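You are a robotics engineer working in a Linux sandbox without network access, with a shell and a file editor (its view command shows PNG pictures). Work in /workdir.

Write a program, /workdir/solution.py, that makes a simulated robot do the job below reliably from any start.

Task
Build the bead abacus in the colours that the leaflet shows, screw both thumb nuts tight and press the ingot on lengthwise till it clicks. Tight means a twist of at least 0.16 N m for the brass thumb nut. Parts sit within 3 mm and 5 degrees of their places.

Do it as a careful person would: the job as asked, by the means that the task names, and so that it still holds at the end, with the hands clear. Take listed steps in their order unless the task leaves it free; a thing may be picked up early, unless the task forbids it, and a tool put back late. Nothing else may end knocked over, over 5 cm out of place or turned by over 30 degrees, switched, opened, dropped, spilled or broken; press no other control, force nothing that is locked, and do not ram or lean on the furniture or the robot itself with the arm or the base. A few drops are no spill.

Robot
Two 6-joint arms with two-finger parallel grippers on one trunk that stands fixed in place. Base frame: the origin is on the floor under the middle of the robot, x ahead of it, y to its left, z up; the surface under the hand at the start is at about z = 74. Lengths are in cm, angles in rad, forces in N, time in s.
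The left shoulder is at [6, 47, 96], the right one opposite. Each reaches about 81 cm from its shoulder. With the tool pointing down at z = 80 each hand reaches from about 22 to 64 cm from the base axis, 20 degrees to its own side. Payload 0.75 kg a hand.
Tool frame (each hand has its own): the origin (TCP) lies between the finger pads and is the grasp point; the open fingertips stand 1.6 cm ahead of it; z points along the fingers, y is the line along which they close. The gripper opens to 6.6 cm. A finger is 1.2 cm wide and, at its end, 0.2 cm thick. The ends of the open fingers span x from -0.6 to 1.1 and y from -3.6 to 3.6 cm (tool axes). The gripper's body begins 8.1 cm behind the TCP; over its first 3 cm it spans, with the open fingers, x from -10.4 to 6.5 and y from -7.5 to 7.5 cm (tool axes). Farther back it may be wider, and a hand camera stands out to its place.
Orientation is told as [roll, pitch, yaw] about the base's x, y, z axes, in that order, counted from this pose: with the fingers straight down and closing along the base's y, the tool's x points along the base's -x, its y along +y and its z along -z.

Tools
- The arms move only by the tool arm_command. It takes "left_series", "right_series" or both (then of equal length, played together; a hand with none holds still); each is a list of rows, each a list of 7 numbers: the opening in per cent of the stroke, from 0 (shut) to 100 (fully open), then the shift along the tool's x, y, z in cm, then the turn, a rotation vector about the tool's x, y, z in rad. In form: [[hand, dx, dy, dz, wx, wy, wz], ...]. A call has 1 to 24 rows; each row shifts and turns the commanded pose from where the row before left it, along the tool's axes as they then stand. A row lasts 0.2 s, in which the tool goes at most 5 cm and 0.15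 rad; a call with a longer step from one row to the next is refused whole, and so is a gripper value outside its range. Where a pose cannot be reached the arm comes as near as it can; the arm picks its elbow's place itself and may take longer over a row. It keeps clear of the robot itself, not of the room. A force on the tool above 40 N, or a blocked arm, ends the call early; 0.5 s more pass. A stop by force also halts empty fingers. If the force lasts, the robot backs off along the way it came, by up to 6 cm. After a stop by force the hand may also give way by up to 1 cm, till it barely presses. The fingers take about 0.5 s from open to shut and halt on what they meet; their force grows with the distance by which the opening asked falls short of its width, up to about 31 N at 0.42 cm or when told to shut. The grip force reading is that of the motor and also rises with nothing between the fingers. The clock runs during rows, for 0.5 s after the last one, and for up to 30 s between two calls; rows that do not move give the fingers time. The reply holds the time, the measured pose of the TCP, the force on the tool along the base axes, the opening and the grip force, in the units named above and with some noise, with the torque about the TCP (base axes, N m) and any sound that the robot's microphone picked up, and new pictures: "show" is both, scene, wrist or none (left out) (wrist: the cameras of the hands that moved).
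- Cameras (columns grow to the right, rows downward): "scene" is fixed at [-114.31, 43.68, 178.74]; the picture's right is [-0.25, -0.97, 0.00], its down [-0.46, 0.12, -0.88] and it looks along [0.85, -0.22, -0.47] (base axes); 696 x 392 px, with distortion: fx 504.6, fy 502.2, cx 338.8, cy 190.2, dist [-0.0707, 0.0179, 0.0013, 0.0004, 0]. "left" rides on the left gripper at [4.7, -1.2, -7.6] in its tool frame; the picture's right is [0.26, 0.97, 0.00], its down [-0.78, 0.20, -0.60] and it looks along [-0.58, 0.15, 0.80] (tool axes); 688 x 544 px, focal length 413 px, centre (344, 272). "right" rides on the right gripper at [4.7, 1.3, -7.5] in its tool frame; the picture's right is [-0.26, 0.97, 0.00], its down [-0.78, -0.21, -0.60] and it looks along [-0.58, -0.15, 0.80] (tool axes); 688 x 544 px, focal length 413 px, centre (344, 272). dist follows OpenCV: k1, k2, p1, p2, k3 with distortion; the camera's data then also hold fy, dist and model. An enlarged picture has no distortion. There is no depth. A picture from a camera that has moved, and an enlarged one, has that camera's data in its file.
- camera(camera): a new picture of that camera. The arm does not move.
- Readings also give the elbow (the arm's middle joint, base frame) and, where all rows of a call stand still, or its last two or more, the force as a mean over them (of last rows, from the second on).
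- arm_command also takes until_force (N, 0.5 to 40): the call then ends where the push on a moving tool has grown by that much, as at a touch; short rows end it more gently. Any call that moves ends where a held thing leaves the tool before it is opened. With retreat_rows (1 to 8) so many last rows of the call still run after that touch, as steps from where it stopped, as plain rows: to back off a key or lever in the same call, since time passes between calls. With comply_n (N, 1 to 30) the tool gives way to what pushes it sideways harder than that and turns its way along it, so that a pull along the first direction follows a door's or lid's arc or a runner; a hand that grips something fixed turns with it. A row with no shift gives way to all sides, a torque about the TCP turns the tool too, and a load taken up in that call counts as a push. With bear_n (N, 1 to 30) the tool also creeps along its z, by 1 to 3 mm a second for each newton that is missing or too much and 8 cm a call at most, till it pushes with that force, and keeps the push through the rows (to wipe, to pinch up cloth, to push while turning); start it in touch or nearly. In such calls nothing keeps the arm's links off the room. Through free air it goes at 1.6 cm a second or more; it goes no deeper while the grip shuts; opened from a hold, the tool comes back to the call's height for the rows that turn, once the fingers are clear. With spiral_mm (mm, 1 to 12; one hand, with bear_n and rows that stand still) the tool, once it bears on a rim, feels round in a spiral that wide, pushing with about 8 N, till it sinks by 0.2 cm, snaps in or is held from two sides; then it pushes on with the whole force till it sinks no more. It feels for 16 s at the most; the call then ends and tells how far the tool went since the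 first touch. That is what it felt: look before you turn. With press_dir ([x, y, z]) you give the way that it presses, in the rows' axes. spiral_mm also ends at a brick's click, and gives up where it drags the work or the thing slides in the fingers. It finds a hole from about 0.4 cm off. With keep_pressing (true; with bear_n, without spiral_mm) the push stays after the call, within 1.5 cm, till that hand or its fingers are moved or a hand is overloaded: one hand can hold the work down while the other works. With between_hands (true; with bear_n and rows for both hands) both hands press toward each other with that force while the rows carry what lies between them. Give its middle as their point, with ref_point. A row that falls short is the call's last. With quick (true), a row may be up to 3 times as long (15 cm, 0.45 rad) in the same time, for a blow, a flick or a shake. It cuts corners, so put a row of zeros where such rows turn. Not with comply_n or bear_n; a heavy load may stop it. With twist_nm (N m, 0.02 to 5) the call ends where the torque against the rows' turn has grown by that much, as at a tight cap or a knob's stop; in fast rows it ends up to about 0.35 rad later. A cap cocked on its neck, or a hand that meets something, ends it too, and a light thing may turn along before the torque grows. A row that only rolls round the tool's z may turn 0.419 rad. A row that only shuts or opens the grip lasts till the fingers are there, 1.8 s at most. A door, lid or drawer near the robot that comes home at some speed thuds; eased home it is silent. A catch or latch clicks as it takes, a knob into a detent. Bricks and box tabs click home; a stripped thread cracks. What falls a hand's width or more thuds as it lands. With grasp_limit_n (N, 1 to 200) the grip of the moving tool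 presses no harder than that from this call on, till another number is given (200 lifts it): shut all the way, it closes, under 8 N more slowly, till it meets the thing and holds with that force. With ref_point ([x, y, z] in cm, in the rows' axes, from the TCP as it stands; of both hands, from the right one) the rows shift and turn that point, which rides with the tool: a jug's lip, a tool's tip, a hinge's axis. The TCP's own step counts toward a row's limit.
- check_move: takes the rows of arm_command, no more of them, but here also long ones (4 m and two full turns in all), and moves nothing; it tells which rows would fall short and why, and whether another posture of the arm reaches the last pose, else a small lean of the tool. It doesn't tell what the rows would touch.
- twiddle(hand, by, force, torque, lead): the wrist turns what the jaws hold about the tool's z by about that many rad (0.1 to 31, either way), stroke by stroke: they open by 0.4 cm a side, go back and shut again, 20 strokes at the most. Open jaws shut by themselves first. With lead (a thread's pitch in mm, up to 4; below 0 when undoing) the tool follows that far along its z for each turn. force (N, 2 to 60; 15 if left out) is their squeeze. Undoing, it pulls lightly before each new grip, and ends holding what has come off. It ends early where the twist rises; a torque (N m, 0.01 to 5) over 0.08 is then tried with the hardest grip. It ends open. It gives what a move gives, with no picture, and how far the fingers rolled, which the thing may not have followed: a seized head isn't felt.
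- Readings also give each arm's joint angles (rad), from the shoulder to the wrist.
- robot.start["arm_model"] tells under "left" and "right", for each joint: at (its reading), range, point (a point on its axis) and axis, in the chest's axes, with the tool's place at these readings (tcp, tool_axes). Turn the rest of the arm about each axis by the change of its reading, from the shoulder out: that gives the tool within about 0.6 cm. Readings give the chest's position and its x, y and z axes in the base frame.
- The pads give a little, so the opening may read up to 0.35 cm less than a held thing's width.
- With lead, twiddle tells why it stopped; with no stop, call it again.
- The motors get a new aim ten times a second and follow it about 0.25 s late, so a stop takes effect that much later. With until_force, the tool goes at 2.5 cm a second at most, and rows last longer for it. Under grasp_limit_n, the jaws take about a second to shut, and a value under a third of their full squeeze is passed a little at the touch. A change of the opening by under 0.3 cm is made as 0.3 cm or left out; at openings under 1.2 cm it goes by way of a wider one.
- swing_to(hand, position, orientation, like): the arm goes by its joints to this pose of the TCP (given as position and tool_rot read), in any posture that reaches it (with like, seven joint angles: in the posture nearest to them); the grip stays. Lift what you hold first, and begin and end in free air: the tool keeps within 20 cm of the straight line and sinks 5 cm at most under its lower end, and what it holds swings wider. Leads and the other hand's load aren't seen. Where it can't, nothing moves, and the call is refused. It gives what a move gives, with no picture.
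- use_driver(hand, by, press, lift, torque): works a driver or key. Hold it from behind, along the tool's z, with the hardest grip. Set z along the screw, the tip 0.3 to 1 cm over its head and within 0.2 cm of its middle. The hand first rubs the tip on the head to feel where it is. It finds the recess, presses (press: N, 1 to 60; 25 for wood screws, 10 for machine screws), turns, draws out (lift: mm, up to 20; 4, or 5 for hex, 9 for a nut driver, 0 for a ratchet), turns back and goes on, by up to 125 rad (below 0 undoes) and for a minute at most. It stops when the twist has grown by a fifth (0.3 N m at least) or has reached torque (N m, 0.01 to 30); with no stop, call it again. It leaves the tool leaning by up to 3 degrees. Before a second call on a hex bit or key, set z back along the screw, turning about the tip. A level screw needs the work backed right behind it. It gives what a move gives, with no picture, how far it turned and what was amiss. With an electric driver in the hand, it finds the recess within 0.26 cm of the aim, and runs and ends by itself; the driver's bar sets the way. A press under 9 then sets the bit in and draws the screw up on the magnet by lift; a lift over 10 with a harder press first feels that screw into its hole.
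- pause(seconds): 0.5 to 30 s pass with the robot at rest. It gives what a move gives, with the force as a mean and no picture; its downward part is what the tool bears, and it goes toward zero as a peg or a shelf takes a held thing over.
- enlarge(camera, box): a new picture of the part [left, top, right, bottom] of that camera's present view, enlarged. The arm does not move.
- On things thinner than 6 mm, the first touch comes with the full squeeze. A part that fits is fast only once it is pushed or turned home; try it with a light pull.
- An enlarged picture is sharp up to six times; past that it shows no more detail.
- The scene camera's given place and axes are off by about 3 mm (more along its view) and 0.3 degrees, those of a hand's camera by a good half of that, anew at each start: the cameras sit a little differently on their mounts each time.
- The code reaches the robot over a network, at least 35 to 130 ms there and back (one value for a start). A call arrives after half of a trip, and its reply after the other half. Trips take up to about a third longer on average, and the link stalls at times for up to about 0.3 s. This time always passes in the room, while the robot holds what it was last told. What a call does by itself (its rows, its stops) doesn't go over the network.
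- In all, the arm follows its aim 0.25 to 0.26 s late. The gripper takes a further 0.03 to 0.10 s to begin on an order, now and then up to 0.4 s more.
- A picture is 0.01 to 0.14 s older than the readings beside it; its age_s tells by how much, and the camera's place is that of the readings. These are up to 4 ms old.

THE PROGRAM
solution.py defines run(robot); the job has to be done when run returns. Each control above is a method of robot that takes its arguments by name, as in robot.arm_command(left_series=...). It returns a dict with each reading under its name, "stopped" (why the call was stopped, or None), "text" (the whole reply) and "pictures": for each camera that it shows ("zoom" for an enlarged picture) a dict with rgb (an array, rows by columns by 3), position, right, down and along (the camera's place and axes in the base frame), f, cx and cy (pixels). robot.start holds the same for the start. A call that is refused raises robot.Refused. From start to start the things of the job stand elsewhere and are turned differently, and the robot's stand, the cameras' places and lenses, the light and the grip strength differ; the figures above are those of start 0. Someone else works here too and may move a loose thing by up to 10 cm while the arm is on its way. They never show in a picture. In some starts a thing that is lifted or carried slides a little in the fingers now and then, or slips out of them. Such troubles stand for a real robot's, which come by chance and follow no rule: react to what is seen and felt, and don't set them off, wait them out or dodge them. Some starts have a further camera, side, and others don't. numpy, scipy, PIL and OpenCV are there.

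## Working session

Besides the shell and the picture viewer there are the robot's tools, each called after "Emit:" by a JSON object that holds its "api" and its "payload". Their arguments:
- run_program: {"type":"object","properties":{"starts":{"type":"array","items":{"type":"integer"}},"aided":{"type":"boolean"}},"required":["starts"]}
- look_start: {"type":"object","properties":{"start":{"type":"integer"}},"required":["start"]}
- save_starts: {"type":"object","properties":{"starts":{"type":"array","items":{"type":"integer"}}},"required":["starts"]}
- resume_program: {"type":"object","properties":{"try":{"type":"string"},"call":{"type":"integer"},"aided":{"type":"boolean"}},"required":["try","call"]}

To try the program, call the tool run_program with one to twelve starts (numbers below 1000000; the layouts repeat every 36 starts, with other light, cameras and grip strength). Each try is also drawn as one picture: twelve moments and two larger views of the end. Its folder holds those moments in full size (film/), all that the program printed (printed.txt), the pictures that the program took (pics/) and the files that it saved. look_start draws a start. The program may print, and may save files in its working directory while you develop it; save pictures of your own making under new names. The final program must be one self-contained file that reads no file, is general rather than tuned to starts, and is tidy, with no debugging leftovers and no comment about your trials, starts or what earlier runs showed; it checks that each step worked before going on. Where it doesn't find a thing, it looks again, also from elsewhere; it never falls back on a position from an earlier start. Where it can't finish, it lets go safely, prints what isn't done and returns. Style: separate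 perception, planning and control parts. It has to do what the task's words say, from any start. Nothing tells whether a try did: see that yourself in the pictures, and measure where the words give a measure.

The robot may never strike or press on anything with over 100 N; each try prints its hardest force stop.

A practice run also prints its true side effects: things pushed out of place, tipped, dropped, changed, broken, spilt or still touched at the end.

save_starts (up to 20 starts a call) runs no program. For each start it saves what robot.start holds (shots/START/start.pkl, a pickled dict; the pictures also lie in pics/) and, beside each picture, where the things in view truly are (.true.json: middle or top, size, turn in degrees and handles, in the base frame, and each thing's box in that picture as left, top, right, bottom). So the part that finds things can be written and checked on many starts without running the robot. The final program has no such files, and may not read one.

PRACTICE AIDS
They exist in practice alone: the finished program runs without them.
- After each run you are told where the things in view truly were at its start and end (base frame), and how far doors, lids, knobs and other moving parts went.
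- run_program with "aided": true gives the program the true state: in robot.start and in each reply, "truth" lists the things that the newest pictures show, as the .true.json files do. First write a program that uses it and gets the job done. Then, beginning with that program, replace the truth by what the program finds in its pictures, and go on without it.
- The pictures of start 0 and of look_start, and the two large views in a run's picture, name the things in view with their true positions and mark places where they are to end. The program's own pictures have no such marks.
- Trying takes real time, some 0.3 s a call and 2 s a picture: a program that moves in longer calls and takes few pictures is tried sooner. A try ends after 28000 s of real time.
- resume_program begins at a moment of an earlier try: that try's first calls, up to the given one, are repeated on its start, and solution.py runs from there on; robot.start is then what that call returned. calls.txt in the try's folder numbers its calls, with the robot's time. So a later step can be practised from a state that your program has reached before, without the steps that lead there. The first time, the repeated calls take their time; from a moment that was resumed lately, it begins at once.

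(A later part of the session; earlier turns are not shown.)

```bash
cd /workdir; cat src/a_head.py src/b_geometry.py src/c_shapes.py
```

```text
"""Builds the bead abacus with two soft arms and their hand cameras.

Lengths are in cm, angles in rad, forces in N. The file has five parts: geometry,
the kit's shapes, perception, planning, control; the job itself comes last.
"""
from collections import Counter
from contextlib import contextmanager, suppress
from dataclasses import dataclass, field
from functools import cached_property
from itertools import islice, product

import cv2
import numpy as np
from numpy.linalg import inv, norm
from scipy import ndimage
from scipy.spatial import ConvexHull
from scipy.spatial.transform import Rotation

rad = np.radians
# ---------------------------------------------------------------- geometry

DOWN = np.diag([-1.0, 1.0, -1.0])       # tool axes with the fingers straight down
UP = np.array([0.0, 0.0, 1.0])


def rotation(vector):
    return cv2.Rodrigues(np.asarray(vector, float))[0]


def rotation_vector(matrix):
    return Rotation.from_matrix(matrix).as_rotvec()


def about(axis, angle):
    """Rotations about the x, y or z axis (0, 1, 2); takes an array of angles too."""
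    angle = np.asarray(angle, float)
    i, j = (axis + 1) % 3, (axis + 2) % 3
    R = np.zeros(angle.shape + (3, 3))
    R[..., axis, axis] = 1
    R[..., i, i] = R[..., j, j] = np.cos(angle)
    R[..., j, i] = np.sin(angle)
    R[..., i, j] = -np.sin(angle)
    return R


def pose(position=(0, 0, 0), R=np.eye(3)):
    position, R = np.asarray(position, float), np.asarray(R, float)
    T = np.zeros(np.broadcast_shapes(position.shape[:-1], R.shape[:-2]) + (4, 4))
    T[..., :3, :3], T[..., :3, 3], T[..., 3, 3] = R, position, 1
    return T


def upright(x, y, z, yaw=0.0):
    return pose([x, y, z], about(2, yaw))


def shifted(T, shift):
    return pose(T[..., :3, 3] + shift, T[..., :3, :3])


def apply(T, points):
    return np.asarray(points, float) @ np.swapaxes(T[..., :3, :3], -1, -2) + (
        T[:3, 3] if T.ndim == 2 else T[..., None, :3, 3])


def yaw_of(T):
    return np.arctan2(T[1, 0], T[0, 0])


def lean_of(T):
    """Angle between a frame's z axis and the vertical, whichever way up."""
    return np.arccos(min(abs(T[2, 2]), 1.0))


def wrap(angle, period=2 * np.pi):
    return (angle + period / 2) % period - period / 2


def grid(*axes):
    return np.stack(np.meshgrid(*axes, indexing="ij"), -1).reshape(-1, len(axes))


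def outline_gap(xy, T, size, corner=0.0):
    """Distance of points outside (positive) or inside a rectangle with rounded corners."""
    local = np.abs((xy - T[:2, 3]) @ T[:2, :2]) - np.divide(size[:2], 2) + corner
    return norm(np.maximum(local, 0), axis=-1) + np.minimum(local.max(-1), 0) - corner


def tool_axes(heading, tilt=0.0, roll=0.0):
    """Fingers down, their tips swung out towards `heading` by `tilt`, then rolled."""
    return about(2, heading) @ about(1, -np.asarray(tilt)) @ DOWN @ about(2, roll)


class Kinematics:
    """Closed-form model of one arm: waist, shoulder, elbow and a three-joint wrist."""
    UPPER = np.array([5.955, 0.0, 30.0])
    FOREARM = 30.0
    HAND = 19.975
    JOINTS = [0, 1, 3, 4, 5, 6]         # the readings hold one unused entry
    MARGIN = np.array([0.15, 0.05, 0.15, 0.15, 0.15, 0.15])

    def __init__(self, start, side):
        model = start["arm_model"][side]
        self.shoulder = np.add(start["chest position"], model["point"][1])
        mirror = np.sign(model["axis"][0][2])
        self.signs = np.array([mirror, 1, 1, mirror, 1, mirror])
        self.low, self.high = np.array(model["range"])[self.JOINTS].T

    def links(self, q):
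        """Elbow position, wrist position and tool pose."""
        a = np.moveaxis(q * self.signs, -1, 0)
        R = about(2, a[0]) @ about(1, a[1])
        elbow = self.shoulder + R @ self.UPPER
        R = R @ about(1, a[2])
        wrist = elbow + R[..., 2] * self.FOREARM
        R = R @ about(2, a[3]) @ about(1, a[4]) @ about(2, a[5])
        return elbow, wrist, pose(wrist + R[..., 2] * self.HAND, R)

    def forward(self, q):
        return self.links(q)[2]

    def inverse(self, T):
        """Joint angles with the elbow up and the wrist bent down; NaN out of reach."""
        d = T[..., :3, 3] - self.HAND * T[..., :3, 2] - self.shoulder
        span, upper, fore = np.linalg.norm(d, axis=-1), np.linalg.norm(self.UPPER), self.FOREARM
        with np.errstate(invalid="ignore"):
            line = np.arccos(d[..., 2] / span)
            first = line - np.arccos((upper**2 + span**2 - fore**2) / (2 * upper * span))
            second = line + np.arccos((fore**2 + span**2 - upper**2) / (2 * fore * span))
        waist = np.arctan2(d[..., 1], d[..., 0])
        lift = first - np.arctan2(self.UPPER[0], self.UPPER[2])
        M = np.swapaxes(about(2, waist) @ about(1, second), -1, -2) @ T[..., :3, :3]
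        return self.signs * np.stack([
            waist, lift, second - lift, np.arctan2(M[..., 1, 2], M[..., 0, 2]),
            np.arccos(np.clip(M[..., 2, 2], -1, 1)), np.arctan2(M[..., 2, 1], -M[..., 2, 0])], -1)

    def jacobian(self, q, point=(0, 0, 0)):
        """Shift of a point of the tool (cm) and turn of the tool (rad) per rad of each joint."""
        step = 1e-5
        T, moved = self.forward(q), self.forward(q + step * np.eye(6))
        shift = (moved - T)[:, :3] @ np.append(point, 1)
        return np.hstack([shift, rotation_vector(moved[:, :3, :3] @ T[:3, :3].T)]).T / step

    def comfortable(self, q):
        """Well inside the joint ranges, with the elbow and the wrist not stretched out."""
        inside = ((q > self.low + self.MARGIN) & (q < self.high - self.MARGIN)).all(-1)
        return inside & (q[..., 2] > 0.55) & (q[..., 4] > 0.2) & (np.abs(q[..., 3]) < 1.3)
# ---------------------------------------------------------------- the kit's shapes
# Every part has its origin in the middle of its underside and its length along x.


class Solid:
    """A convex body, given by its corners."""

    def __init__(self, corners):
        self.corners = np.asarray(corners, float)
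        planes = ConvexHull(self.corners).equations
        self.planes = planes[np.unique(planes.round(3), axis=0, return_index=True)[1]]

    def hides(self, eye, points, margin=0.0):
        """Whether the body, grown by `margin`, lies between the eye and each point."""
        normal = self.planes[:, :3]
        outside = normal @ eye + self.planes[:, 3] - margin
        rate = (points - eye) @ normal.T
        with np.errstate(divide="ignore", invalid="ignore"):
            cut = -outside / rate
        enter = np.where(rate < 0, cut, 0).max(1)
        leave = np.where(rate >= 0, cut, 1).min(1)
        return np.maximum(enter, 0) < np.minimum(leave, 0.995)


@dataclass
class Shape:
    """Convex bodies, and closed lines on upward faces (holes, rims) that show as edges."""
    solids: list
    rims: list = field(default_factory=list)


def circle(radius, z, x=0.0, count=24):
    angle = np.arange(count) * 2 * np.pi / count
    return np.stack([x + radius * np.cos(angle), radius * np.sin(angle), np.full(count, z)], 1)


def turned(profile, x=0.0, count=24):
    return Solid(np.vstack([circle(radius, z, x, count) for radius, z in profile]))


def rectangle(length, width, z):
    return np.array([[i * length / 2, j * width / 2, z]
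                     for i, j in ((1, 1), (-1, 1), (-1, -1), (1, -1))])


def bar_shape(length, width, height, holes):
    top = rectangle(length, width, height)
    return Shape([Solid(np.vstack([rectangle(length, width, 0), top]))],
                 [circle(radius, height, x) for x, radius in holes])


RODS = (-4.4, 0.0, 4.4)
POSTS = (-8.3, 8.3)
PIN_TOP = {-8.3: 17.4, -4.4: 16.4, 0.0: 17.4, 4.4: 16.4, 8.3: 17.4}
FOOT_SIZE = (20.5, 7.5, 2.4)
BEAM_SEAT, RAIL_SEAT, RAIL_TOP = 10.6, 15.2, 16.6
FULL_OPENING = 6.6

COLOURS = ("red", "green", "white", "yellow")
BARS = ("beam", "rail")
ROUND = (*COLOURS, "nut")
SMALL = (*ROUND, "ingot")
FASTENED = ("nut", "ingot")
SIZE = {"nut": (2.3, 2.3, 2.2), "ingot": (4.0, 2.6, 2.4), "foot": FOOT_SIZE,
        "beam": (19.6, 2.7, 1.2), "rail": (20.5, 3.0, 1.4),
        **{colour: (2.8, 2.8, 1.6) for colour in COLOURS}}


def corner_of(kind):
    return 1.1 if kind in SMALL else 0.0


def bead_shape():
    side = [(0.85, 0.0), (1.24, 0.18), (1.39, 0.45)]
    return Shape([turned(side + [(radius, 1.6 - z) for radius, z in side], count=32)],
                 [circle(0.35, 1.45)])


def nut_shape():
    return Shape([turned([(1.15, 0.0), (1.15, 1.25), (0.87, 1.7), (0.5, 2.07), (0.05, 2.2)])])


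def ingot_shape():
    rim = circle(1.0, 0.0, count=32)
    rim = rim * [1.96, 1.31, 0] + (1.61 + 0.57 * rim[:, :1] ** 2) * UP
    return Shape([Solid(np.vstack([rim, circle(1.05, 1.1)])), turned([(0.93, 0.0), (1.05, 1.1)])])


def foot_shape():
    solids = [Solid(np.vstack([rectangle(*FOOT_SIZE[:2], 0), rectangle(*FOOT_SIZE)]))]
    for x, top in PIN_TOP.items():
        root = RAIL_SEAT if x in POSTS else FOOT_SIZE[2]
        solids.append(turned([(0.29, root), (0.29, top - 0.25), (0.16, top)], x, 16))
    for x in POSTS:
        solids += [turned([(1.05, FOOT_SIZE[2]), (1.05, BEAM_SEAT)], x),
                   turned([(0.645, BEAM_SEAT), (0.645, RAIL_SEAT - 0.15), (0.52, RAIL_SEAT)], x)]
    return Shape(solids)


SHAPES = {"nut": nut_shape(), "ingot": ingot_shape(), "foot": foot_shape(),
          "beam": bar_shape(*SIZE["beam"], [(x, 0.36) for x in RODS] + [(x, 0.7) for x in POSTS]),
          "rail": bar_shape(*SIZE["rail"], [(x, 0.36) for x in RODS + POSTS]),
          **dict.fromkeys(COLOURS, bead_shape())}


# The leaflet's origin is in the middle of its lower front edge; it leans back along y.
SHEET_SIZE = (42.1, 30.4)
SHEET = pose(R=about(0, rad(60.4)))
SHEET_CORNERS = apply(SHEET, rectangle(*SHEET_SIZE, 0) + [0, SHEET_SIZE[1] / 2, 0])
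SHEET_SHAPE = Shape([Solid([*SHEET_CORNERS, [0, 10, 13]])])
LEAFLET = Solid([*SHEET_CORNERS, [-21, 21, 0], [21, 21, 0]])


def finger_shape(opening):
    """Both fingers in the tool frame."""
    corners = np.array([[0.85, -0.015, 1.53], [-0.15, -0.015, 1.53], [0.756, 0.195, 1.755],
                        [-2.707, 0.696, -5.5], [-2.707, 2.5, -5.5],
                        [2.236, 3.291, -5.5], [2.236, 0.5, -5.5]]) + [0, opening / 2, 0]
    return Shape([Solid(corners), Solid(corners * [1, -1, 1])])
```

```bash
cd /workdir; cat src/d_view.py src/e_finding.py
```

```text
# ---------------------------------------------------------------- perception: pictures


def camera_frame(picture):
    left, _, right = np.linalg.svd(np.stack([picture[k] for k in ("right", "down", "along")], 1))
    return pose(picture["position"], left @ right)


class Camera:
    """The lens that took a picture, set in a given pose."""

    def __init__(self, picture, frame, blockers=()):
        self.focal = picture["f"]
        self.centre = np.array([picture["cx"], picture["cy"]]) - 0.5
        self.size = np.array(picture["rgb"].shape[1::-1])
        self.frame = frame
        self.blockers = list(blockers)      # (shape, pose) of what stands in the way

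    @property
    def eye(self):
        return self.frame[:3, 3]

    def project(self, points):
        local = (points - self.eye) @ self.frame[:3, :3]
        return local[..., :2] / np.maximum(local[..., 2:], 0.5) * self.focal + self.centre

    def inside(self, pixels, border=1):
        return ((pixels >= border) & (pixels < self.size - 1 - border)).all(-1)

    def hidden(self, points, bodies, margin=0.1):
        result = np.zeros(len(points), bool)
        for shape, T in bodies:
            back = inv(T)
            eye, local = apply(back, self.eye), apply(back, points)
            for solid in shape.solids:
                result |= solid.hides(eye, local, margin)
        return result

    def silhouette(self, bodies, grow=0):
        """The pixels that these bodies take up, grown or shrunk by so many."""
        mask = np.zeros(self.size[::-1], np.uint8)
        for shape, T in bodies:
            for solid in shape.solids:
                corners = self.project(apply(T, solid.corners)).round().astype(np.int32)
                cv2.fillConvexPoly(mask, cv2.convexHull(corners), 1)
        change = cv2.dilate if grow > 0 else cv2.erode
        return change(mask, np.ones((2 * abs(grow) + 1,) * 2, np.uint8)) > 0


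class View(Camera):
    """A picture with the pose of the camera that took it."""

    def __init__(self, picture, frame, blockers=()):
        super().__init__(picture, frame, blockers)
        self.rgb = cv2.GaussianBlur(picture["rgb"].astype(np.float32), (0, 0), 0.8)

    def sample(self, image, pixels):
        """Image values at a two-dimensional array of pixel positions."""
        return cv2.remap(image, pixels.astype(np.float32), None, cv2.INTER_LINEAR,
                         borderMode=cv2.BORDER_REPLICATE)

    @cached_property
    def open(self):
        return ~self.silhouette(self.blockers, 6)

    @cached_property
    def tint(self):
        """Log red over green, blue over green, and green, less those of the table nearby."""
        red, green, blue = np.moveaxis(np.log(self.rgb + 4), -1, 0)
        colour = np.dstack([red - green, blue - green, green])
        coarse, usable = np.ascontiguousarray(colour[4::8, 4::8]), self.open[4::8, 4::8]
        teal = usable & (coarse[..., 0] < -0.1) & (coarse[..., 2] > 3.3)
        table = np.median(coarse[teal], 0) if teal.sum() > 30 else np.float32([-0.24, -0.05, 4.7])
        for blur, tolerance in ((8, [0.15, 0.1, 0.6]), (3, [0.1, 0.07, 0.3])):
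            weight = (usable & (np.abs(coarse - table) < tolerance).all(-1)).astype(np.float32)
            table = ((cv2.GaussianBlur(coarse * weight[..., None], (0, 0), blur) + 0.02 * table)
                     / (cv2.GaussianBlur(weight, (0, 0), blur)[..., None] + 0.02))
        return (colour - cv2.resize(table, tuple(self.size))).astype(np.float16)

    @cached_property
    def bare(self):
        """The pixels that show nothing but table, in light or in shadow."""
        tint = np.maximum(self.tint, [-np.inf, -np.inf, 0]).astype(np.float32)
        return norm(tint / np.float32([0.12, 0.1, 0.27]), axis=-1) < 1.15


def trace(view, corners, spacing):
    """Evenly spaced points on a closed line, with the line's normals in the picture."""
    pixels = view.project(corners)
    step = np.roll(pixels, -1, 0) - pixels
    length = norm(step, axis=1) + 1e-9
    reach = np.append(0, np.cumsum(length))
    count = int(np.clip(reach[-1] / spacing, 12, 400))
    along = (np.arange(count) + 0.5) * reach[-1] / count
    k = np.searchsorted(reach, along) - 1
    share = (along - reach[k]) / length[k]
    depth = np.maximum((corners - view.eye) @ view.frame[:3, 2], 0.5)
    share = share * depth[k] / (share * depth[k] + (1 - share) * np.roll(depth, -1)[k])
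    points = corners[k] + share[:, None] * (np.roll(corners, -1, 0) - corners)[k]
    return points, (step[:, ::-1] * [1, -1] / length[:, None])[k]


def visible_edges(view, shape, T, blockers=(), spacing=4):
    """Points on the edges of a shape that the view should show, and their normals."""
    lines = [(apply(T, rim), None) for rim in shape.rims]
    for solid in shape.solids:
        corners = apply(T, solid.corners)
        hull = cv2.convexHull(view.project(corners).astype(np.float32), returnPoints=False)
        lines.append((corners[hull.ravel()], solid))
    traces = [trace(view, corners, spacing) for corners, _ in lines]
    points, normals = (np.vstack(column) for column in zip(*traces))
    owner = np.concatenate([[i] * len(t[0]) for i, t in enumerate(traces)])
    keep = view.inside(view.project(points), 4)
    points, normals, owner = points[keep], normals[keep], owner[keep]
    hidden = view.hidden(points, view.blockers + list(blockers))
    back = inv(T)
    eye, local = apply(back, view.eye), apply(back, points)
    for i, (_, solid) in enumerate(lines):
        if solid is not None and len(shape.solids) > 1:
            hidden |= (owner != i) & solid.hides(eye, local)
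    return points[~hidden], normals[~hidden]


def find_edges(view, pixels, normals, spread):
    """Along each normal: how far off the likeliest edge lies, and its contrast."""
    offsets = np.arange(-np.ceil(2.5 * spread) - 1.5, np.ceil(2.5 * spread) + 1.6, 0.5)
    places = pixels[:, None] + normals[:, None] * offsets[:, None]
    side = normals[:, None, ::-1] * [1, -1]
    profile = sum(view.sample(view.rgb, places + shift * side) for shift in (-1.5, 0, 1.5)) / 3
    step = profile[:, 2:] - profile[:, :-2]
    step -= 0.5 * step.mean(-1, keepdims=True)
    contrast = norm(step, axis=-1) / (profile.mean((1, 2))[:, None] + 25)
    before, peak, after = contrast[:, :-2], contrast[:, 1:-1], contrast[:, 2:]
    offsets = offsets[2:-2]
    peak = peak * ((peak >= before) & (peak >= after))
    best = (np.sqrt(peak) * np.exp(-0.25 * (offsets / spread) ** 2)).argmax(1)
    before, peak, after = (a[np.arange(len(best)), best] for a in (before, peak, after))
    bend = np.minimum(before - 2 * peak + after, -1e-6)
    return offsets[best] + np.clip(0.25 * (before - after) / bend, -0.25, 0.25), peak


@dataclass
class Fit:
    pose: np.ndarray
    support: float = 0.0        # share of the expected edges that were found in place
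    count: int = 0              # how many edge points were in view


def fit_pose(view, shape, expected, freedom, start=None, blockers=(), spread=5.0, axes=np.eye(3)):
    """Moves a shape till its edges lie on those of the picture.

    `freedom` gives the likely error of `expected`: three shifts and three turns, along `axes`.
    """
    T = expected if start is None else start
    axes = np.kron(np.eye(2), axes)
    stiffness = axes / np.maximum(freedom, 1e-4) ** 2 @ axes.T
    for spread in np.append(np.geomspace(max(spread, 1.2), 1.2, 5), [1.0, 1.0]):
        points, normals = visible_edges(view, shape, T, blockers)
        if len(points) < 10:
            return Fit(T)
        pixels = view.project(points)
        miss, contrast = find_edges(view, pixels, normals, spread)
        arm = points - T[:3, 3]
        motions = [np.broadcast_to(axis, arm.shape) for axis in np.eye(3)]
        motions += [np.cross(axis, arm) for axis in np.eye(3)]
        slope = np.stack([((view.project(points + 1e-4 * motion) - pixels) * normals).sum(1) / 1e-4
                          for motion in motions], 1)
        drift = np.append(T[:3, 3] - expected[:3, 3],
                          rotation_vector(T[:3, :3] @ expected[:3, :3].T))
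        trust = 0.3 * contrast**2 / (contrast**2 + 0.04**2)
        step = np.zeros(6)
        for _ in range(4):
            weight = trust / (1 + ((miss - slope @ step) / spread) ** 2) ** 2
            step = np.linalg.solve((slope.T * weight) @ slope + stiffness,
                                   (slope.T * weight) @ miss - stiffness @ drift)
        T = pose(T[:3, 3] + step[:3], rotation(step[3:]) @ T[:3, :3])
    found = (np.abs(miss - slope @ step) < 1.3) & (contrast > 0.03)
    return Fit(T, found.mean(), len(found))
# ---------------------------------------------------------------- perception: finding parts

TINTS = {"red": ((2.0, 0.17, -1.6), (1.2, 0.04, -0.9)),         # from matt to glaring
         "green": ((-0.38, -0.16, 0.44), (-0.16, -0.07, 0.33)),
         "white": ((0.35, -0.03, 0.62), (0.16, 0.05, 0.25)),
         "yellow": ((0.5, -2.0, 0.38), (0.24, -0.55, 0.28)),
         "nut": ((0.52, -1.25, -0.65), (0.37, -0.8, -0.6)),
         "ingot": ((0.66, -2.0, -0.1), (0.63, -1.1, -0.17)),
         "beam": ((0.52, -0.38, 0.38), (0.2, -0.19, 0.35)),
         "rail": ((0.85, -0.22, -0.55), (0.31, 0.0, 0.15)),
         "table": ((-0.1, 0.03, -1.2), (0.0, 0.0, 0.1))}


@dataclass(eq=False)
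class Part:
    kind: str
    pose: np.ndarray

    @property
    def xy(self):
        return self.pose[:2, 3]

    @property
    def middle(self):
        return apply(self.pose, UP * SIZE[self.kind][2] / 2)

    @property
    def outline(self):
        """Points close together on its footprint."""
        length, width, _ = SIZE[self.kind]
        local = grid(np.linspace(-length / 2, length / 2, int(length) + 1),
                     np.linspace(-width / 2, width / 2, int(width) + 1), [0.0])
        return apply(self.pose, local)[:, :2]

    def gap(self, xy):
        return outline_gap(xy, self.pose, SIZE[self.kind], corner_of(self.kind))


def on_table(shift, turn=0.0):
    """The freedom of something that lies flat."""
    return np.array([shift, shift, 0, 0, 0, turn])


def tint_gaps(tints, kinds):
    """How far each tint lies from the range of each of these materials."""
    scale = np.array([0.07, 0.08, 0.2])
    matt, glaring = (np.array([TINTS[kind][end] for kind in kinds]) / scale for end in (0, 1))
    off, span = np.clip(tints, -2, 2)[..., None, :] / scale - matt, glaring - matt
    share = np.clip((off * span).sum(-1) / (span**2).sum(-1), 0, 1)
    return norm(off - share[..., None] * span, axis=-1)


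def material(views, body, kinds=tuple(TINTS)):
    """Which material shows where the body should be; None if that can't be seen."""
    tints = np.vstack([view.tint[view.silhouette([body], -2) & view.open] for view in views])
    if len(tints) < 30:
        return None
    return kinds[tint_gaps(np.median(tints.astype(float), 0), kinds).argmin()]


class Plan:
    """Views laid over one another on one level, as if seen from straight above."""
    CELL = 0.3
    XY = np.stack(np.meshgrid(np.arange(10, 88, CELL), np.arange(-72, 72, CELL), indexing="ij"), -1)

    def __init__(self, views, z, tall=()):
        points = np.dstack([self.XY, np.full(self.XY.shape[:2], z)])
        seen, bare = np.zeros((2, *self.XY.shape[:2]))
        for view in views:
            pixels = view.project(points)
            steep = norm(self.XY - view.eye[:2], axis=-1) < 1.4 * (view.eye[2] - z)
            unhidden = np.uint8(view.open & ~view.silhouette(tall, 3))
            shown = steep & view.inside(pixels) & (view.sample(unhidden, pixels) > 0)
            seen += shown
            bare += shown * view.sample(np.float32(view.bare), pixels)
        self.bare = bare > 0.3 * seen
        self.covered = (seen > 0) & ~self.bare

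    @classmethod
    def cell(cls, xy):
        index = np.rint((np.asarray(xy) - cls.XY[0, 0]) / cls.CELL).astype(int)
        return tuple(np.moveaxis(np.clip(index, 0, np.subtract(cls.XY.shape[:2], 1)), -1, 0))

    @classmethod
    def distance_to(cls, cells):
        return cv2.distanceTransform(np.uint8(~cells), cv2.DIST_L2, 5) * cls.CELL

    def search(self, size, yaws, least, corner=0.0):
        """Places (x, y, yaw) where that outline is covered with bare table round it, best first."""
        steps = np.arange(-(reach := int((norm(size[:2]) / 2 + 1.5) / self.CELL)), reach + 1)
        patch = np.stack(np.meshgrid(steps, steps, indexing="ij"), -1) * self.CELL
        evidence = np.float32(self.covered) - self.bare
        best, best_yaw = np.full((2, *evidence.shape), -2.0)
        for yaw in yaws:
            gap = outline_gap(patch, upright(0, 0, 0, yaw), size, corner)
            inner, band = gap < -0.3, (gap > 0.6) & (gap < 1.3)
            score = cv2.filter2D(evidence, -1, inner / inner.sum() - band / band.sum(),
                                 borderType=cv2.BORDER_CONSTANT)
            score = cv2.GaussianBlur(score, (0, 0), 0.8)
            best_yaw[score > best] = yaw
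            best = np.maximum(best, score)
        places = []
        while best.max() > least and len(places) < 40:
            peak = np.unravel_index(best.argmax(), best.shape)
            places.append((*self.XY[peak], best_yaw[peak]))
            taken = upright(*self.XY[peak], 0, best_yaw[peak])
            best[outline_gap(self.XY, taken, size, corner) < 0.9] = -2
        return places


def spot_small_parts(view, table):
    """The beads, nuts and ingots that one view shows."""
    parts = []
    for x, y, _ in Plan([view], table + 0.9).search((2.4, 2.4), [0.0], 1.1, corner=1.2):
        kind = material([view], (SHAPES["nut"], upright(x, y, table - 0.2)))
        if kind in SMALL:
            yaws = np.arange(4) * np.pi / 4 if kind == "ingot" else [0.0]
            fits = [fit_pose(view, SHAPES[kind], upright(x, y, table, yaw),
                             on_table(0.5, 0.5 * (kind == "ingot")), spread=3) for yaw in yaws]
            fit = max(fits, key=lambda fit: fit.support)
            if fit.support > 0.55:
                parts.append(Part(kind, fit.pose))
    return parts


def camera_mount(pictures, told_mount):
    """The camera's true place on the gripper, from where it sees the open fingers."""
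    freedom = np.array([0.1, 0.1, 0.15, 0.003, 0.003, 0.003])
    fits = [fit_pose(View(picture, told_mount), finger_shape(FULL_OPENING), np.eye(4), freedom,
                     spread=14) for picture in pictures]
    good = np.array([fit.pose for fit in fits if fit.support > max(f.support for f in fits) - 0.05])
    turn = np.median(rotation_vector(good[:, :3, :3]), 0)
    return inv(pose(np.median(good[:, :3, 3], 0), rotation(turn))) @ told_mount


def calibrate(shots, table):
    """Joint offsets for which all the pictures agree on where the small parts lie.

    A shot is (arm model, camera mount, joint readings, view). Returns the offsets by arm
    model, or None if the pictures have too little in common.
    """
    models = list(dict.fromkeys(shot[0] for shot in shots))
    seen = [(i, part) for i, shot in enumerate(shots) for part in spot_small_parts(shot[3], table)]
    if len(seen) < 20:
        return None
    source, kinds = np.array([i for i, _ in seen]), np.array([part.kind for _, part in seen])
    rays = np.array([apply(inv(shots[i][3].frame), part.middle) for i, part in seen])
    levels = np.array([part.middle[2] for _, part in seen])
    first, second = np.nonzero((kinds[:, None] == kinds) & (source[:, None] < source))
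    noise = np.hypot(*norm(rays, axis=1)[[first, second]]) / 250
    likely = np.tile(rad([1.0, 1.0, 1.0, 2.5, 1.0, 2.5]), len(models))

    def gaps(offsets):
        by_model = dict(zip(models, offsets.reshape(-1, 6)))
        frames = np.array([model.forward(q + by_model[model]) @ mount
                           for model, mount, q, _ in shots])[source]
        ways = np.einsum("nij,nj->ni", frames[:, :3, :3], rays)
        spots = frames[:, :2, 3] + ways[:, :2] * ((levels - frames[:, 2, 3]) / ways[:, 2])[:, None]
        return spots[first] - spots[second]

    offsets = np.zeros(len(likely))
    for scale in np.geomspace(3.0, 0.4, 16):
        miss = gaps(offsets)
        slope = np.stack([(gaps(offsets + step) - miss).ravel() / 1e-5
                          for step in 1e-5 * np.eye(len(offsets))], 1)
        match = np.exp(-0.5 * (miss**2).sum(1) / scale**2)
        weight = np.repeat(match / (noise**2 + (scale - 0.4) ** 2) / 3, 2)
        offsets -= np.linalg.solve((slope.T * weight) @ slope + np.diag(likely**-2),
                                   (slope.T * weight) @ miss.ravel() + offsets / likely**2)
    matched = np.concatenate([source[first[match > 0.3]], source[second[match > 0.3]]])
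    if min(sum(shots[i][0] is model for i in matched) for model in models) < 25:
        return None
    return dict(zip(models, offsets.reshape(-1, 6)))
```

```bash
cd /workdir; cat src/f_scene.py src/f_seen_close.py
```

```text
# ---------------------------------------------------------------- perception: the leaflet

# Where on the sheet the bead steps show the middle one of their three new beads.
BEAD_STEPS = np.array([[-5.05, 21.6], [5.05, 22.05], [15.2, 22.55], [-15.15, 14.1], [5.05, 15.4]])
NEXT_ROD = np.array([1.27, -0.18])


def on_sheet(leaflet, places):
    return apply(leaflet @ SHEET, np.insert(places, 2, 0.0, axis=-1))


def find_leaflet(views, table):
    """The stand of the sheet for which the views show paper inside its edge and none outside."""
    places = grid(np.arange(-24, 24.1, 2), np.arange(-3, 34, 2))
    gap = outline_gap(places, upright(0, SHEET_SIZE[1] / 2, 0), SHEET_SIZE)
    places, wanted = places[gap > -3.5], -np.sign(gap[gap > -3.5])
    papers = []
    for view in views:
        red, blue, light = np.moveaxis(view.tint, -1, 0)
        paper = (np.abs(red - 0.25) < 0.2) & (np.abs(blue) < 0.15) & (light > -0.15)
        papers.append(np.pad((np.float32(paper) - 0.35) * view.open, 1))
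    stands = grid(np.arange(44, 84, 3), np.arange(-39, 40, 3), rad(np.arange(-130, -49, 10)))
    for step in (1.0, 0.35, 0.0):
        frames = pose(np.insert(stands[:, :2], 2, table, axis=1), about(2, stands[:, 2]))
        points = on_sheet(frames, places)
        score = sum(view.sample(paper, view.project(points) + 1) @ wanted
                    for view, paper in zip(views, papers))
        stands = stands[score.argmax()] + step * grid(*[np.arange(-3, 4)] * 3) * [1, 1, rad(3)]
    return frames[score.argmax()] if score.max() > 40 else None


def locate_leaflet(view, leaflet):
    """The leaflet's exact pose, by an outline that parts paper from the rest, as printed lines don't."""
    best, best_score = None, 0.8
    for shift in np.arange(-12, 12.1, 1.2):
        fit = fit_pose(view, SHEET_SHAPE, leaflet @ upright(shift, 0, 0),
                       np.array([0.5, 0.5, 0.2, 0.01, 0.01, 0.02]), spread=8)
        if fit.support > 0.6 and fit.count > 90:
            points, normals = visible_edges(view, SHEET_SHAPE, fit.pose)
            across = view.project(points)[:, None] + normals[:, None] * [[-3.5], [3.5]]
            steps = np.diff(np.log(view.sample(view.rgb, across) + 4), axis=1)[:, 0]
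            if (score := fit.support * np.mean(norm(steps, axis=1) > 0.15)) > best_score:
                best, best_score = fit.pose, score
    return best


def read_leaflet(sights):
    """The colours of the five rows of beads from the bottom up, with None for an unread row.

    Each sight is a view with the leaflet's pose in it.
    The rows are the same from either side, so both outer beads vote on one colour.
    """
    patch = grid(np.linspace(-0.25, 0.25, 5), np.linspace(-0.12, 0.2, 4))
    votes = np.zeros((len(BEAD_STEPS), 2, len(COLOURS)))
    for view, leaflet in sights:
        for (row, step), rod in product(enumerate(BEAD_STEPS), (-1, 0, 1)):
            centres = np.array([step + rod * NEXT_ROD, step + [-3.9, 0]])
            pixels = view.project(on_sheet(leaflet, centres[:, None] + patch))
            if view.inside(pixels).all() and view.sample(np.uint8(view.open), pixels).all():
                bead, paper = np.log(view.sample(view.rgb, pixels) + 4).mean(1)
                red, green, blue = bead - paper
                lead = {"red": red - green - 0.1, "green": 2 * (green - red), "white": 0.17,
                        "yellow": green - blue - 0.05}
                votes[row, abs(rod), COLOURS.index(max(lead, key=lead.get))] += 1
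    clear = (votes.max(-1) > votes.sum(-1) / 2).all(-1)
    return [(COLOURS[outer], COLOURS[middle], COLOURS[outer]) if read else None
            for (middle, outer), read in zip(votes.argmax(-1), clear)]


# ---------------------------------------------------------------- perception: the whole table


def best_fit(views, shape, expected, freedom):
    fits = [fit_pose(view, shape, expected, freedom) for view in views]
    return max(fits, key=lambda fit: fit.support**3 * fit.count)


def find_foot(views, table):
    for x, y, yaw in Plan(views, table + 2.2).search(FOOT_SIZE, rad(np.arange(0, 180, 4)), 1.2):
        fit = best_fit(views, SHAPES["foot"], upright(x, y, table, yaw), on_table(0.5, 0.04))
        if fit.support > 0.5:
            return Part("foot", fit.pose)
    return None


def find_bars(views, table, tall, kinds):
    bars = {}
    for x, y, yaw in Plan(views, table + 1.2, tall).search((20, 2.8), rad(np.arange(0, 180, 3)), 1.2):
        guess = upright(x, y, table, yaw)
        kind = material(views, (SHAPES["beam"], guess))
        if kind in kinds and kind not in bars:
            fit = best_fit(views, SHAPES[kind], guess, on_table(0.5, 0.04))
            if fit.support > 0.6:
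                bars[kind] = Part(kind, fit.pose)
    return list(bars.values())


def find_small_parts(views, table, plan, bars):
    """Merges what the views show singly, and drops what another view shows to be bare table."""
    sightings = [part for view in views for part in spot_small_parts(view, table)]
    parts = []
    while sightings:
        group = max(([other for other in sightings if norm(other.xy - part.xy) < 1.0]
                     for part in sightings), key=len)
        sightings = [part for part in sightings if part not in group]
        kind = Counter(part.kind for part in group).most_common(1)[0][0]
        group = [part for part in group if part.kind == kind]
        xy = np.median([part.xy for part in group], 0)
        yaw = np.angle(sum(np.exp(2j * yaw_of(part.pose)) for part in group)) / 2
        apart = all(other.gap(xy) > 0.7 for other in parts + bars)
        if apart and plan.covered[Plan.cell(xy + circle(0.6, 0)[:, :2])].mean() > 0.7:
            parts.append(Part(kind, upright(*xy, table, yaw)))
    return parts


class Scene:
    """What lies where on the table, from a round of views."""

    def __init__(self, views, table, leaflet, foot, earlier=None):
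        self.table, self.leaflet, self.foot = table, leaflet, foot
        self.mounted = earlier.mounted if earlier else []   # parts on the foot, posed in its frame
        self.misses = earlier.misses if earlier else []     # tool poses that led to a setback
        if earlier and abs(wrap(yaw_of(foot.pose) - yaw_of(earlier.foot.pose))) > np.pi / 2:
            foot.pose = foot.pose @ upright(0, 0, 0, np.pi)
        tall = [(self.shape_of(foot), foot.pose), (Shape([LEAFLET]), leaflet)]
        plan = Plan(views, table + 0.9, tall)
        bars = find_bars(views, table, tall, set(BARS) - {slot.kind for slot in self.mounted})
        self.parts = bars + find_small_parts(views, table, plan, bars)
        self._map_the_rest(plan)

    def place_foot(self, seen):
        """Notes the foot as standing on the table, with its pins' tips where a view had them."""
        self.foot.pose = upright(*apply(seen, UP * RAIL_TOP)[:2], self.table, yaw_of(seen))

    def shape_of(self, part, but=()):
        """A part's shape; the foot's takes in what is mounted on it."""
        if part is not self.foot:
            return SHAPES[part.kind]
        return Shape(SHAPES["foot"].solids + [Solid(apply(slot.pose, solid.corners))
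                                              for slot in self.mounted if slot not in but
                                              for solid in SHAPES[slot.kind].solids])

    def _map_the_rest(self, plan):
        """Distance maps: to the table's edge, and to small and large things that aren't ours."""
        def opened(cells, width):
            disc = cv2.getStructuringElement(cv2.MORPH_ELLIPSE, (int(width / Plan.CELL) | 1,) * 2)
            return cv2.morphologyEx(np.uint8(cells), cv2.MORPH_OPEN, disc) > 0

        pieces, _ = ndimage.label(opened(plan.bare, 2.0))
        top = pieces == np.bincount(pieces.ravel())[1:].argmax() + 1
        top = cv2.fillConvexPoly(np.uint8(top), cv2.convexHull(cv2.findNonZero(np.uint8(top))), 1) > 0
        strange = plan.covered & top
        for part in [self.foot, *self.parts]:
            strange &= part.gap(Plan.XY) > 1.0
        self.to_edge = Plan.distance_to(~top)
        self.to_clutter = {3.0: Plan.distance_to(opened(strange, 1.2)),     # by likely height
                           14.0: Plan.distance_to(opened(strange, 4.0))}
# ---------------------------------------------------------------- perception: close up

NEARLY_UPRIGHT = np.array([0.4, 0.4, 0.15, 0.005, 0.005, 0.03])     # likely error of the foot's pose


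def search_pose(view, shape, expected, freedom, shifts, spread=8, enough=0.75, **options):
    """Fits a shape from one start after another, till one fit is convincing."""
    best = Fit(expected)
    for shift in sorted(shifts, key=norm):
        fit = fit_pose(view, shape, shifted(expected, shift), freedom, spread=spread, **options)
        best = max(best, fit, key=lambda fit: fit.support * (fit.count >= 25))
        if best.support > enough:
            break
    return best


def looks_like(view, kind, T):
    """Whether a body whose outline fits has the right colour, rather than a rival's of its shape."""
    rivals = COLOURS if kind in COLOURS else (kind,)
    return material([view], (SHAPES[kind], T), (*rivals, "table")) == kind


def fit_loose(view, scene, part):
    """Two fits of a loose part: at the height where it lay, and at that which its size tells."""
    around = [(scene.shape_of(other), other.pose) for other in [scene.foot, *scene.parts]
              if other is not part and other.gap(part.xy) < 12]
    turn = {"ingot": 0.2, "beam": 0.05, "rail": 0.05}.get(part.kind, 0.0)
    shape = SHAPES[part.kind]
    level = search_pose(view, shape, part.pose, np.array([0.5, 0.5, 0.06, 0, 0, turn]),
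                        grid([-0.6, 0, 0.6], [-0.6, 0, 0.6], [0]), blockers=around)
    sight = Part(part.kind, level.pose).middle - view.eye
    sized = search_pose(view, shape, level.pose, np.array([0.4, 0.4, 0.4, 0, 0, turn]),
                        np.outer([-0.7, -0.35, 0, 0.35, 0.7], sight / sight[2]), spread=3, enough=0.9,
                        blockers=around)
    return level, sized


def excess_height(view, scene, part):
    """How much too high a part seems to lie; None if that is unsure, as with a nut's gleaming rim."""
    sized = fit_loose(view, scene, part)[1]
    sure = part.kind != "nut" and sized.support > 0.8 and looks_like(view, part.kind, sized.pose)
    return sized.pose[2, 3] - part.pose[2, 3] if sure else None


def locate_part(view, scene, part):
    """A loose part's exact pose; None if it no longer lies where it did."""
    level, sized = fit_loose(view, scene, part)
    fits = max(level.support, sized.support - 0.1) > 0.42
    return level.pose if fits and looks_like(view, part.kind, level.pose) else None


def locate_foot(view, scene, expected, held=(), reach=2):
    """The foot's pose, as this view has it; None if it isn't within some mm times `reach`."""
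    steps = 0.7 * np.arange(-reach, reach + 1)
    shifts = grid(steps, steps, [-0.45, 0, 0.45] if reach else [0])
    fit = search_pose(view, scene.shape_of(scene.foot), expected, NEARLY_UPRIGHT,
                      shifts[norm(shifts, axis=1) <= 0.81 * reach], blockers=held)
    return fit.pose if fit.support > 0.55 and fit.count > 50 else None


def locate_held(view, tool, part):
    """The pose in the tool frame of a part between the fingers; None if it isn't there."""
    skew = 0.15 if part.kind == "ingot" else 0.02
    shifts = grid([-0.6, 0, 0.6], [0], [-0.5, 0, 0.5]) @ tool[:3, :3].T
    fit = search_pose(view, SHAPES[part.kind], tool @ part.pose,
                      np.array([0.3, 0.1, 0.2, 0.015, 0.05, skew]), shifts, axes=tool[:3, :3])
    return inv(tool) @ fit.pose if fit.support > 0.5 else None


def locate_nut(view, expected):
    """The pose of a nut on its stud, between the open fingers; None if it isn't there."""
    fit = search_pose(view, SHAPES["nut"], expected, np.array([0.4, 0.4, 0.25, 0, 0, 0]),
                      grid([-0.35, 0, 0.35], [-0.35, 0, 0.35], [0]))
    return fit.pose if fit.support > 0.5 else None


def stayed_put(before, after, shape, T, held):
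    """Whether most edges of a body are in the second view just where they were in the first."""
    T = fit_pose(before, shape, T, NEARLY_UPRIGHT, blockers=[held], spread=8).pose
    points, normals = visible_edges(before, shape, T, [held])
    first, contrast = find_edges(before, before.project(points), normals, 1.5)
    second, _ = find_edges(after, after.project(points), normals, 5)
    clear = (np.abs(first) < 1.5) & (contrast > 0.05) & ~after.hidden(points, after.blockers)
    return np.sum(np.abs(second - first)[clear] < 1.5) > 0.6 * clear.sum()


def locate_mounted(view, scene, foot, slot):
    """The pose in the foot of a slot's part, if one of the right kind is on that pin.

    Nuts and the ingot are also looked for above their seats, where they stand till fastened.
    """
    heights = (0, 0.3, 0.6) if slot.kind in FASTENED else (0,)
    turn = 0.3 * (slot.kind == "ingot")
    fit = search_pose(view, SHAPES[slot.kind], foot @ slot.pose, np.array([0.1, 0.1, 0.15, 0, 0, turn]),
                      np.outer(heights, UP), spread=5,
                      blockers=[(scene.shape_of(scene.foot, but=[slot]), foot)])
    return inv(foot) @ fit.pose if fit.support > 0.5 and looks_like(view, slot.kind, fit.pose) else None


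def is_seated(slot, seen):
    """Whether a part with this pose in the foot is within 3 mm and 5 degrees of its place."""
    off = inv(slot.pose) @ seen
    return norm(off[:3, 3]) < 0.3 and abs(yaw_of(off)) < rad(5)
```

```bash
cd /workdir; sed -n 1,270p src/g_planning.py
```

```text
# ---------------------------------------------------------------- planning: room to move


def hand_balls(sign, opening):
    """Balls (x, y, z, radius) that enclose a hand with a little to spare, in its tool frame."""
    balls = [(x, y, -9.3, 2.2) for x in (-1.9, 1.9) for y in np.linspace(-6.1, 6.1, 6)]
    balls += [(5.3, -1.3 * sign, -8.4, 2.2), (4.0, 0, -11.5, 2.6)]
    balls += [(x, 0, -12.6, 3.5) for x in (-9, -6, -3)] + [(0, 0, z, 4.2) for z in (-13.5, -17, -20)]
    for z in (1.3, 0.6, -0.3, -1.4, -2.8, -4.4, -6.2):
        half_width, half_thick = 0.7 + 0.28 * (1.6 - z), 0.12 + 0.17 * (1.6 - z)
        balls += [(i * (half_width - half_thick), j * (opening / 2 + half_thick), z, half_thick + 0.15)
                  for i in (-1, 0, 1) for j in (-1, 1)]
    return np.array(balls)


def part_balls(kind, held):
    """The same for a part with the pose `held` in the tool frame."""
    length, width, height = SIZE[kind]
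    radius = min(width / 2, 1.5)
    centres = grid(*(np.linspace(radius - size / 2, size / 2 - radius, int(size / 2))
                     for size in (length, width)), [height / 2])
    if kind == "foot":
        centres = np.vstack([centres, grid(RODS + POSTS, [0], [5, 8, 11, 14, 16.5])])
    return np.insert(apply(held, centres), 3, radius, axis=1)


def forearm_points(elbow, wrist):
    return wrist[..., None, :] + np.linspace(0.15, 0.75, 4)[:, None] * (elbow - wrist)[..., None, :]


def swept_rings(model, q):
    """The room, with some to spare, of an arm whose upright hand turns: (centre, reach, radius)."""
    elbow, wrist, tool = model.links(q)
    rings = {(z, round(np.hypot(x, y), 1), radius) for x, y, z, radius in hand_balls(1, 4.0)}
    return ([(tool[:3, 3] - z * UP, reach, radius + 1.5) for z, reach, radius in rings]
            + [(point, 0.0, 5.5) for point in forearm_points(elbow, wrist)])


class Room:
    """What an arm has to keep clear of: upright prisms, rings, the leaflet and strange things."""
    OWN_BODY = [(upright(0, 0, 0), (34.6, 130, 83.5), 0.0),
                (upright(6, 47, 0), (17, 17, 100), 8.5), (upright(6, -47, 0), (17, 17, 100), 8.5)]

    def __init__(self, scene, without=None, foot=None, girth=0.0, rings=()):
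        """`foot` puts the foot elsewhere; a `girth` boxes in all that is to be built on it."""
        self.scene, self.rings = scene, rings
        self.foot = foot = scene.foot.pose if foot is None else foot
        parts = [part for part in scene.parts if part is not without]
        self.prisms = list(self.OWN_BODY)
        if without is not scene.foot:
            parts += [Part("foot", foot)] + [Part(p.kind, foot @ p.pose) for p in scene.mounted]
            pins = [(x, 0.3, top) for x, top in PIN_TOP.items()]
            pins += [(x, *step) for x in POSTS for step in ((1.05, BEAM_SEAT), (0.62, RAIL_SEAT))]
            self.prisms += [(foot @ upright(x, 0, 0), (2 * radius, 2 * radius, top), radius)
                            for x, radius, top in pins]
        if girth:
            self.prisms.append((foot, (2 * POSTS[1] + girth + 1, girth, PIN_TOP[0]), 0.0))
        self.prisms += [(part.pose, SIZE[part.kind], corner_of(part.kind)) for part in parts]

    def clearance(self, model, q, balls, over_table=False):
        """The least gap, up to 3 cm, that the hand and forearm leave at each row of angles."""
        elbow, wrist, tool = model.links(q)
        points = np.concatenate([apply(tool, balls[:, :3]), forearm_points(elbow, wrist)], 1)
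        radii = np.append(balls[:, 3], [4.0] * 4)
        gap = (apply(inv(self.scene.leaflet), points) @ LEAFLET.planes[:, :3].T
               + LEAFLET.planes[:, 3]).max(-1) - 0.7
        height = points[..., 2] - self.scene.table
        cells = Plan.cell(points[..., :2])
        for top, distance in self.scene.to_clutter.items():
            gap = np.minimum(gap, np.hypot(distance[cells], np.maximum(height - top, 0)))
        if over_table:
            gap = np.minimum(gap, height)
        for centre, reach, radius in self.rings:
            aside = np.maximum(norm(points[..., :2] - centre[:2], axis=-1) - reach, 0)
            gap = np.minimum(gap, np.hypot(aside, points[..., 2] - centre[2]) - radius)
        for T, size, corner in self.prisms:
            above = points[..., 2] - T[2, 3] - size[2]
            near = above < radii + 3
            aside = outline_gap(points[near][:, :2], T, size, corner)
            gap[near] = np.minimum(gap[near], np.hypot(np.maximum(aside, 0), np.maximum(above[near], 0)))
        return np.minimum((gap - radii).min(1), 3.0)

    def strain(self, model, tools, balls, want=1.2):
        """A cost for each series of tool poses: endless if one is out of reach or collides.

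        A series that begins where something has gone wrong before costs more.
        """
        q = model.inverse(tools)
        cost = np.full(tools.shape[:-3], np.inf)
        usable = model.comfortable(q).all(-1)
        if usable.any():
            q = q[usable]
            gap = self.clearance(model, q.reshape(-1, 6), balls).reshape(q.shape[:2]).min(1)
            awkward = ((q[..., 3] / 0.8) ** 2 + (q[..., 5] / 2.6) ** 4
                       + 10 * np.maximum(0.95 - q[..., 2], 0) ** 2
                       + 5 * np.maximum(0.7 - q[..., 4], 0) ** 2).max(1)
            cost[usable] = np.where(gap > 0, awkward + 4 * np.maximum(1 - gap / want, 0) ** 2, np.inf)
        for miss in self.scene.misses:
            off = inv(miss) @ tools[..., 0, :, :]
            cost += 4 * ((norm(off[..., :3, 3], axis=-1) < 2) & (off[..., 0, 0] > 0.8))
        return cost

    def route(self, model, start, goal, balls):
        """The shortest clear way by a few via points, as joint angles; None if there is none."""
        def drawn_back(q, heights, pulls):
            T = model.forward(q)
            inward = np.append((model.shoulder - T[:3, 3])[:2], 0)
            shifts = [UP * (z - T[2, 3]) + inward / norm(inward) * pull
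                      for z, pull in product(heights, pulls) if z > T[2, 3] + 1]
            found = model.inverse(shifted(T, np.reshape(shifts, (-1, 3))))
            return [[via] for via in found if model.comfortable(via) and abs(via[5] - q[5]) < 1]

        def raised(q):
            """The shoulder alone lifts the hand, which leans it but is never out of reach."""
            return [[q - lift * np.eye(6)[1]] for lift in (0.15, 0.3, 0.45, 0.6)]

        def length(way):
            return sum(np.abs((b - a) * [50, 50, 35, 25, 25, 15]).max() + 4 for a, b in zip(way, way[1:]))

        def is_clear(a, b, spare):
            """Near its ends a way may be as narrow as these are; elsewhere it has room to spare."""
            key = a.tobytes() + b.tobytes()
            if key not in known:
                q = np.linspace(a, b, int(length([a, b]) / 1.5))
                known[key] = model.forward(q)[:, :3, 3], self.clearance(model, q, balls, True)
            places, gaps = known[key]
            allowed = [gap - 0.3 + spare * norm(places - end, axis=1) / 13 for gap, end in ends]
            return (gaps >= np.minimum(np.minimum(*allowed), spare)).all()

        both = np.array([start, goal])
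        ends = list(zip(self.clearance(model, both, balls, True), model.forward(both)[:, :3, 3]))
        heights, known = self.scene.table + np.array([8, 14, 21, 25, 30]), {}
        first, last = ([[]] + drawn_back(q, heights, (0, 5, 12)) for q in both)
        middle = [[]] + drawn_back((start + goal) / 2, heights[2:], (0, 10, 20))
        choices = (first, middle, last), (first + raised(start), middle, last + raised(goal))
        for spare, vias in product((2.0, 1.2, 0.6), choices):
            for way in sorted(([start, *a, *b, *c, goal] for a, b, c in product(*vias)), key=length):
                if all(is_clear(a, b, spare) for a, b in zip(way, way[1:])):
                    return way[1:]
        return None


# ---------------------------------------------------------------- planning: grasps and moves

TURNS = rad(np.arange(0, 360, 15))
LOOK_BACK = 6.0                 # how far the hand stands back from a part to look at it
LIFT = 4.0                      # how far a part is lifted straight up
GIRTH, SAFE_GIRTH = 3.0, 4.2    # the abacus's thickness, and that with room for a misplaced foot
PAD_MIDDLE = 0.3                # along the tool's x; round things are held most surely there
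STROKE = (-2.8, 2.6)            # the wrist's roll at the start and the end of a stroke on a nut


def steps_for(rows):
    """The building steps, each a list of slots: parts with their poses in the foot's frame."""
    heights = [FOOT_SIZE[2] + 1.6 * level for level in range(4)] + [BEAM_SEAT + SIZE["beam"][2]]
    *lower, upper = ([Part(colour, upright(x, 0, z)) for colour, x in zip(row, RODS)]
                     for row, z in zip(rows, heights))
    return [*lower, [Part("beam", upright(0, 0, BEAM_SEAT))], upper,
            [Part("rail", upright(0, 0, RAIL_SEAT))],
            [Part("nut", upright(x, 0, RAIL_TOP)) for x in POSTS],
            [Part("ingot", upright(0, 0, RAIL_TOP))]]


def grip_width(kind):
    return 0.56 if kind == "foot" else SIZE[kind][1] - 0.1


def opening_for(kind):
    """How far the fingers open to go round a part."""
    return grip_width(kind) + (1.5 if kind in ROUND else 1.9)


def grasps(kind, tilts, offsets=(0,), skews=(0,), across=0.0):
    """Ways to hold a part: its poses in the tool frame as it lies and once gripped, and costs.

    The grip is `offsets` along the part from its middle, and `across` the pads from the tool's axis.
    """
    height, tips = {"nut": (0.9, 0.45), "ingot": (1.5, 0.75), "foot": (15.6, 14.5)}.get(kind, (0.9, 0.3))
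    tilt, offset, skew = grid(rad(tilts), offsets, rad(skews)).T
    along = 1.6 + (tips - height + 0.6 * np.abs(np.sin(tilt)) - across * np.sin(tilt)) / np.cos(tilt)
    on_pads = pose(np.outer(along, [0, 0, 1]) + [across, 0, 0])
    lying, gripped = (on_pads @ inv(pose(np.outer(offset, [1, 0, 0]) + UP * height, tool_axes(yaw, tilt)))
                      for yaw in (skew, skew * (kind not in BARS)))
    liked = rad(15) if kind in COLOURS else 0.0
    askew = (skew != 0) & (kind != "foot")
    return lying, gripped, ((tilt - liked) / 0.5) ** 2 + (offset / 4) ** 2 + 5.0 * askew


def holds(kind, for_fitting):
    """The grasps for a job. Just to move a part, the hand may lean more and grip it off its middle."""
    if for_fitting and kind in COLOURS:
        return grasps(kind, (-15, 0, 10, 20, 30), across=PAD_MIDDLE)
    if for_fitting:
        return grasps(kind, (0, 10) if kind == "rail" else (0,))
    return grasps(kind, (-35, -25, -15, 0, 10, 20, 28, 35, 42, 50),
                  (-7.5, -4, 0, 4, 7.5) if kind in BARS else (0,),
                  (0,) if kind in ROUND else range(0, 180, 15) if kind == "foot" else (-18, 0, 18),
                  across=PAD_MIDDLE * (kind in SMALL))


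def tool_poses(kind, T, held):
    """The tool's poses with a part at T: by hold, and by the turns that leave the part alike."""
    turns = TURNS if kind in ROUND else np.array([0, np.pi])
    return T @ pose(R=about(2, turns)) @ inv(held)[:, None]


def backed_off(tool, distance):
    return shifted(tool, -distance * tool[..., :3, 2])


def tip_of(slot):
    """The height in the foot of the first pin that a part meets on the way to this slot."""
    return PIN_TOP[slot.pose[0, 3]]


def release_height(slot):
    """The height in the foot at which a part's underside is when it is left to itself."""
    return tip_of(slot) - 1.4 if slot.kind in COLOURS else slot.pose[2, 3] + 0.2


def over_pin(slot, foot, height, tool, held):
    """The tool pose, turned like `tool`, that has the held part at this height on the slot's pin."""
    yaw = yaw_of(inv(foot) @ tool @ held)
    yaw -= 0.0 if slot.kind in ROUND else wrap(yaw, np.pi)
    return foot @ upright(slot.pose[0, 3], 0, height, yaw) @ inv(held)


def cheapest(tools, cost):
    """For each hold the best turn: its tool pose and its cost."""
    best = cost.argmin(1)
    return tools[np.arange(len(best)), best], cost.min(1)


def picks(arm, part, held, room):
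    """For each hold the tool pose in which to pick a part up or set it down, and its cost."""
    tools = tool_poses(part.kind, part.pose, held)
    way = [backed_off(tools, d) for d in (0, 1.5, 3.5, LOOK_BACK)] + [shifted(tools, LIFT * UP)]
    balls = hand_balls(arm.sign, opening_for(part.kind))
    return cheapest(tools, room.strain(arm.model, np.stack(way, -3), balls))


def fittings(arm, slot, held, room):
    """For each hold the tool pose with the part's underside at its pin's tip, and its cost.

    For a nut the camera should see the abacus from the side, and the wrist have room to turn.
    """
    tools = tool_poses(slot.kind, room.foot @ upright(slot.pose[0, 3], 0, tip_of(slot)), held)
    way = [shifted(tools, UP * dz) for dz in (0, 3.5, release_height(slot) - tip_of(slot))]
    balls = hand_balls(arm.sign, grip_width(slot.kind) + 0.8)
    cost = room.strain(arm.model, np.stack(way, -3), balls, want=0.7)
    if slot.kind == "nut":
        rolled = np.nan_to_num(arm.model.inverse(tools)[..., 5] * arm.model.signs[5])
        cost += 8 * (tools[..., :3, 0] @ room.foot[:3, 0]) ** 2 + 10 * np.maximum(rolled - 0.8, 0) ** 2
    return cheapest(tools, cost)


def steadying(arm, room):
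    """The tool pose in which to hold the rail's end, clear of the other hand's rings, and its cost."""
    held = grasps("rail", (-40, -33, -26, -19, 19, 26, 33, 40), (-8.5, 8.5))[0]
    tools, cost = picks(arm, Part("rail", room.foot @ upright(0, 0, RAIL_SEAT)), held, room)
    return tools[cost.argmin()], cost.min()


@dataclass
class Task:
    """Pick a part with this tool pose, then fit it in `slot`, or let go at `drop` to have it at `goal`."""
    cost: float
    arm: object
    part: Part
    tool: np.ndarray
```

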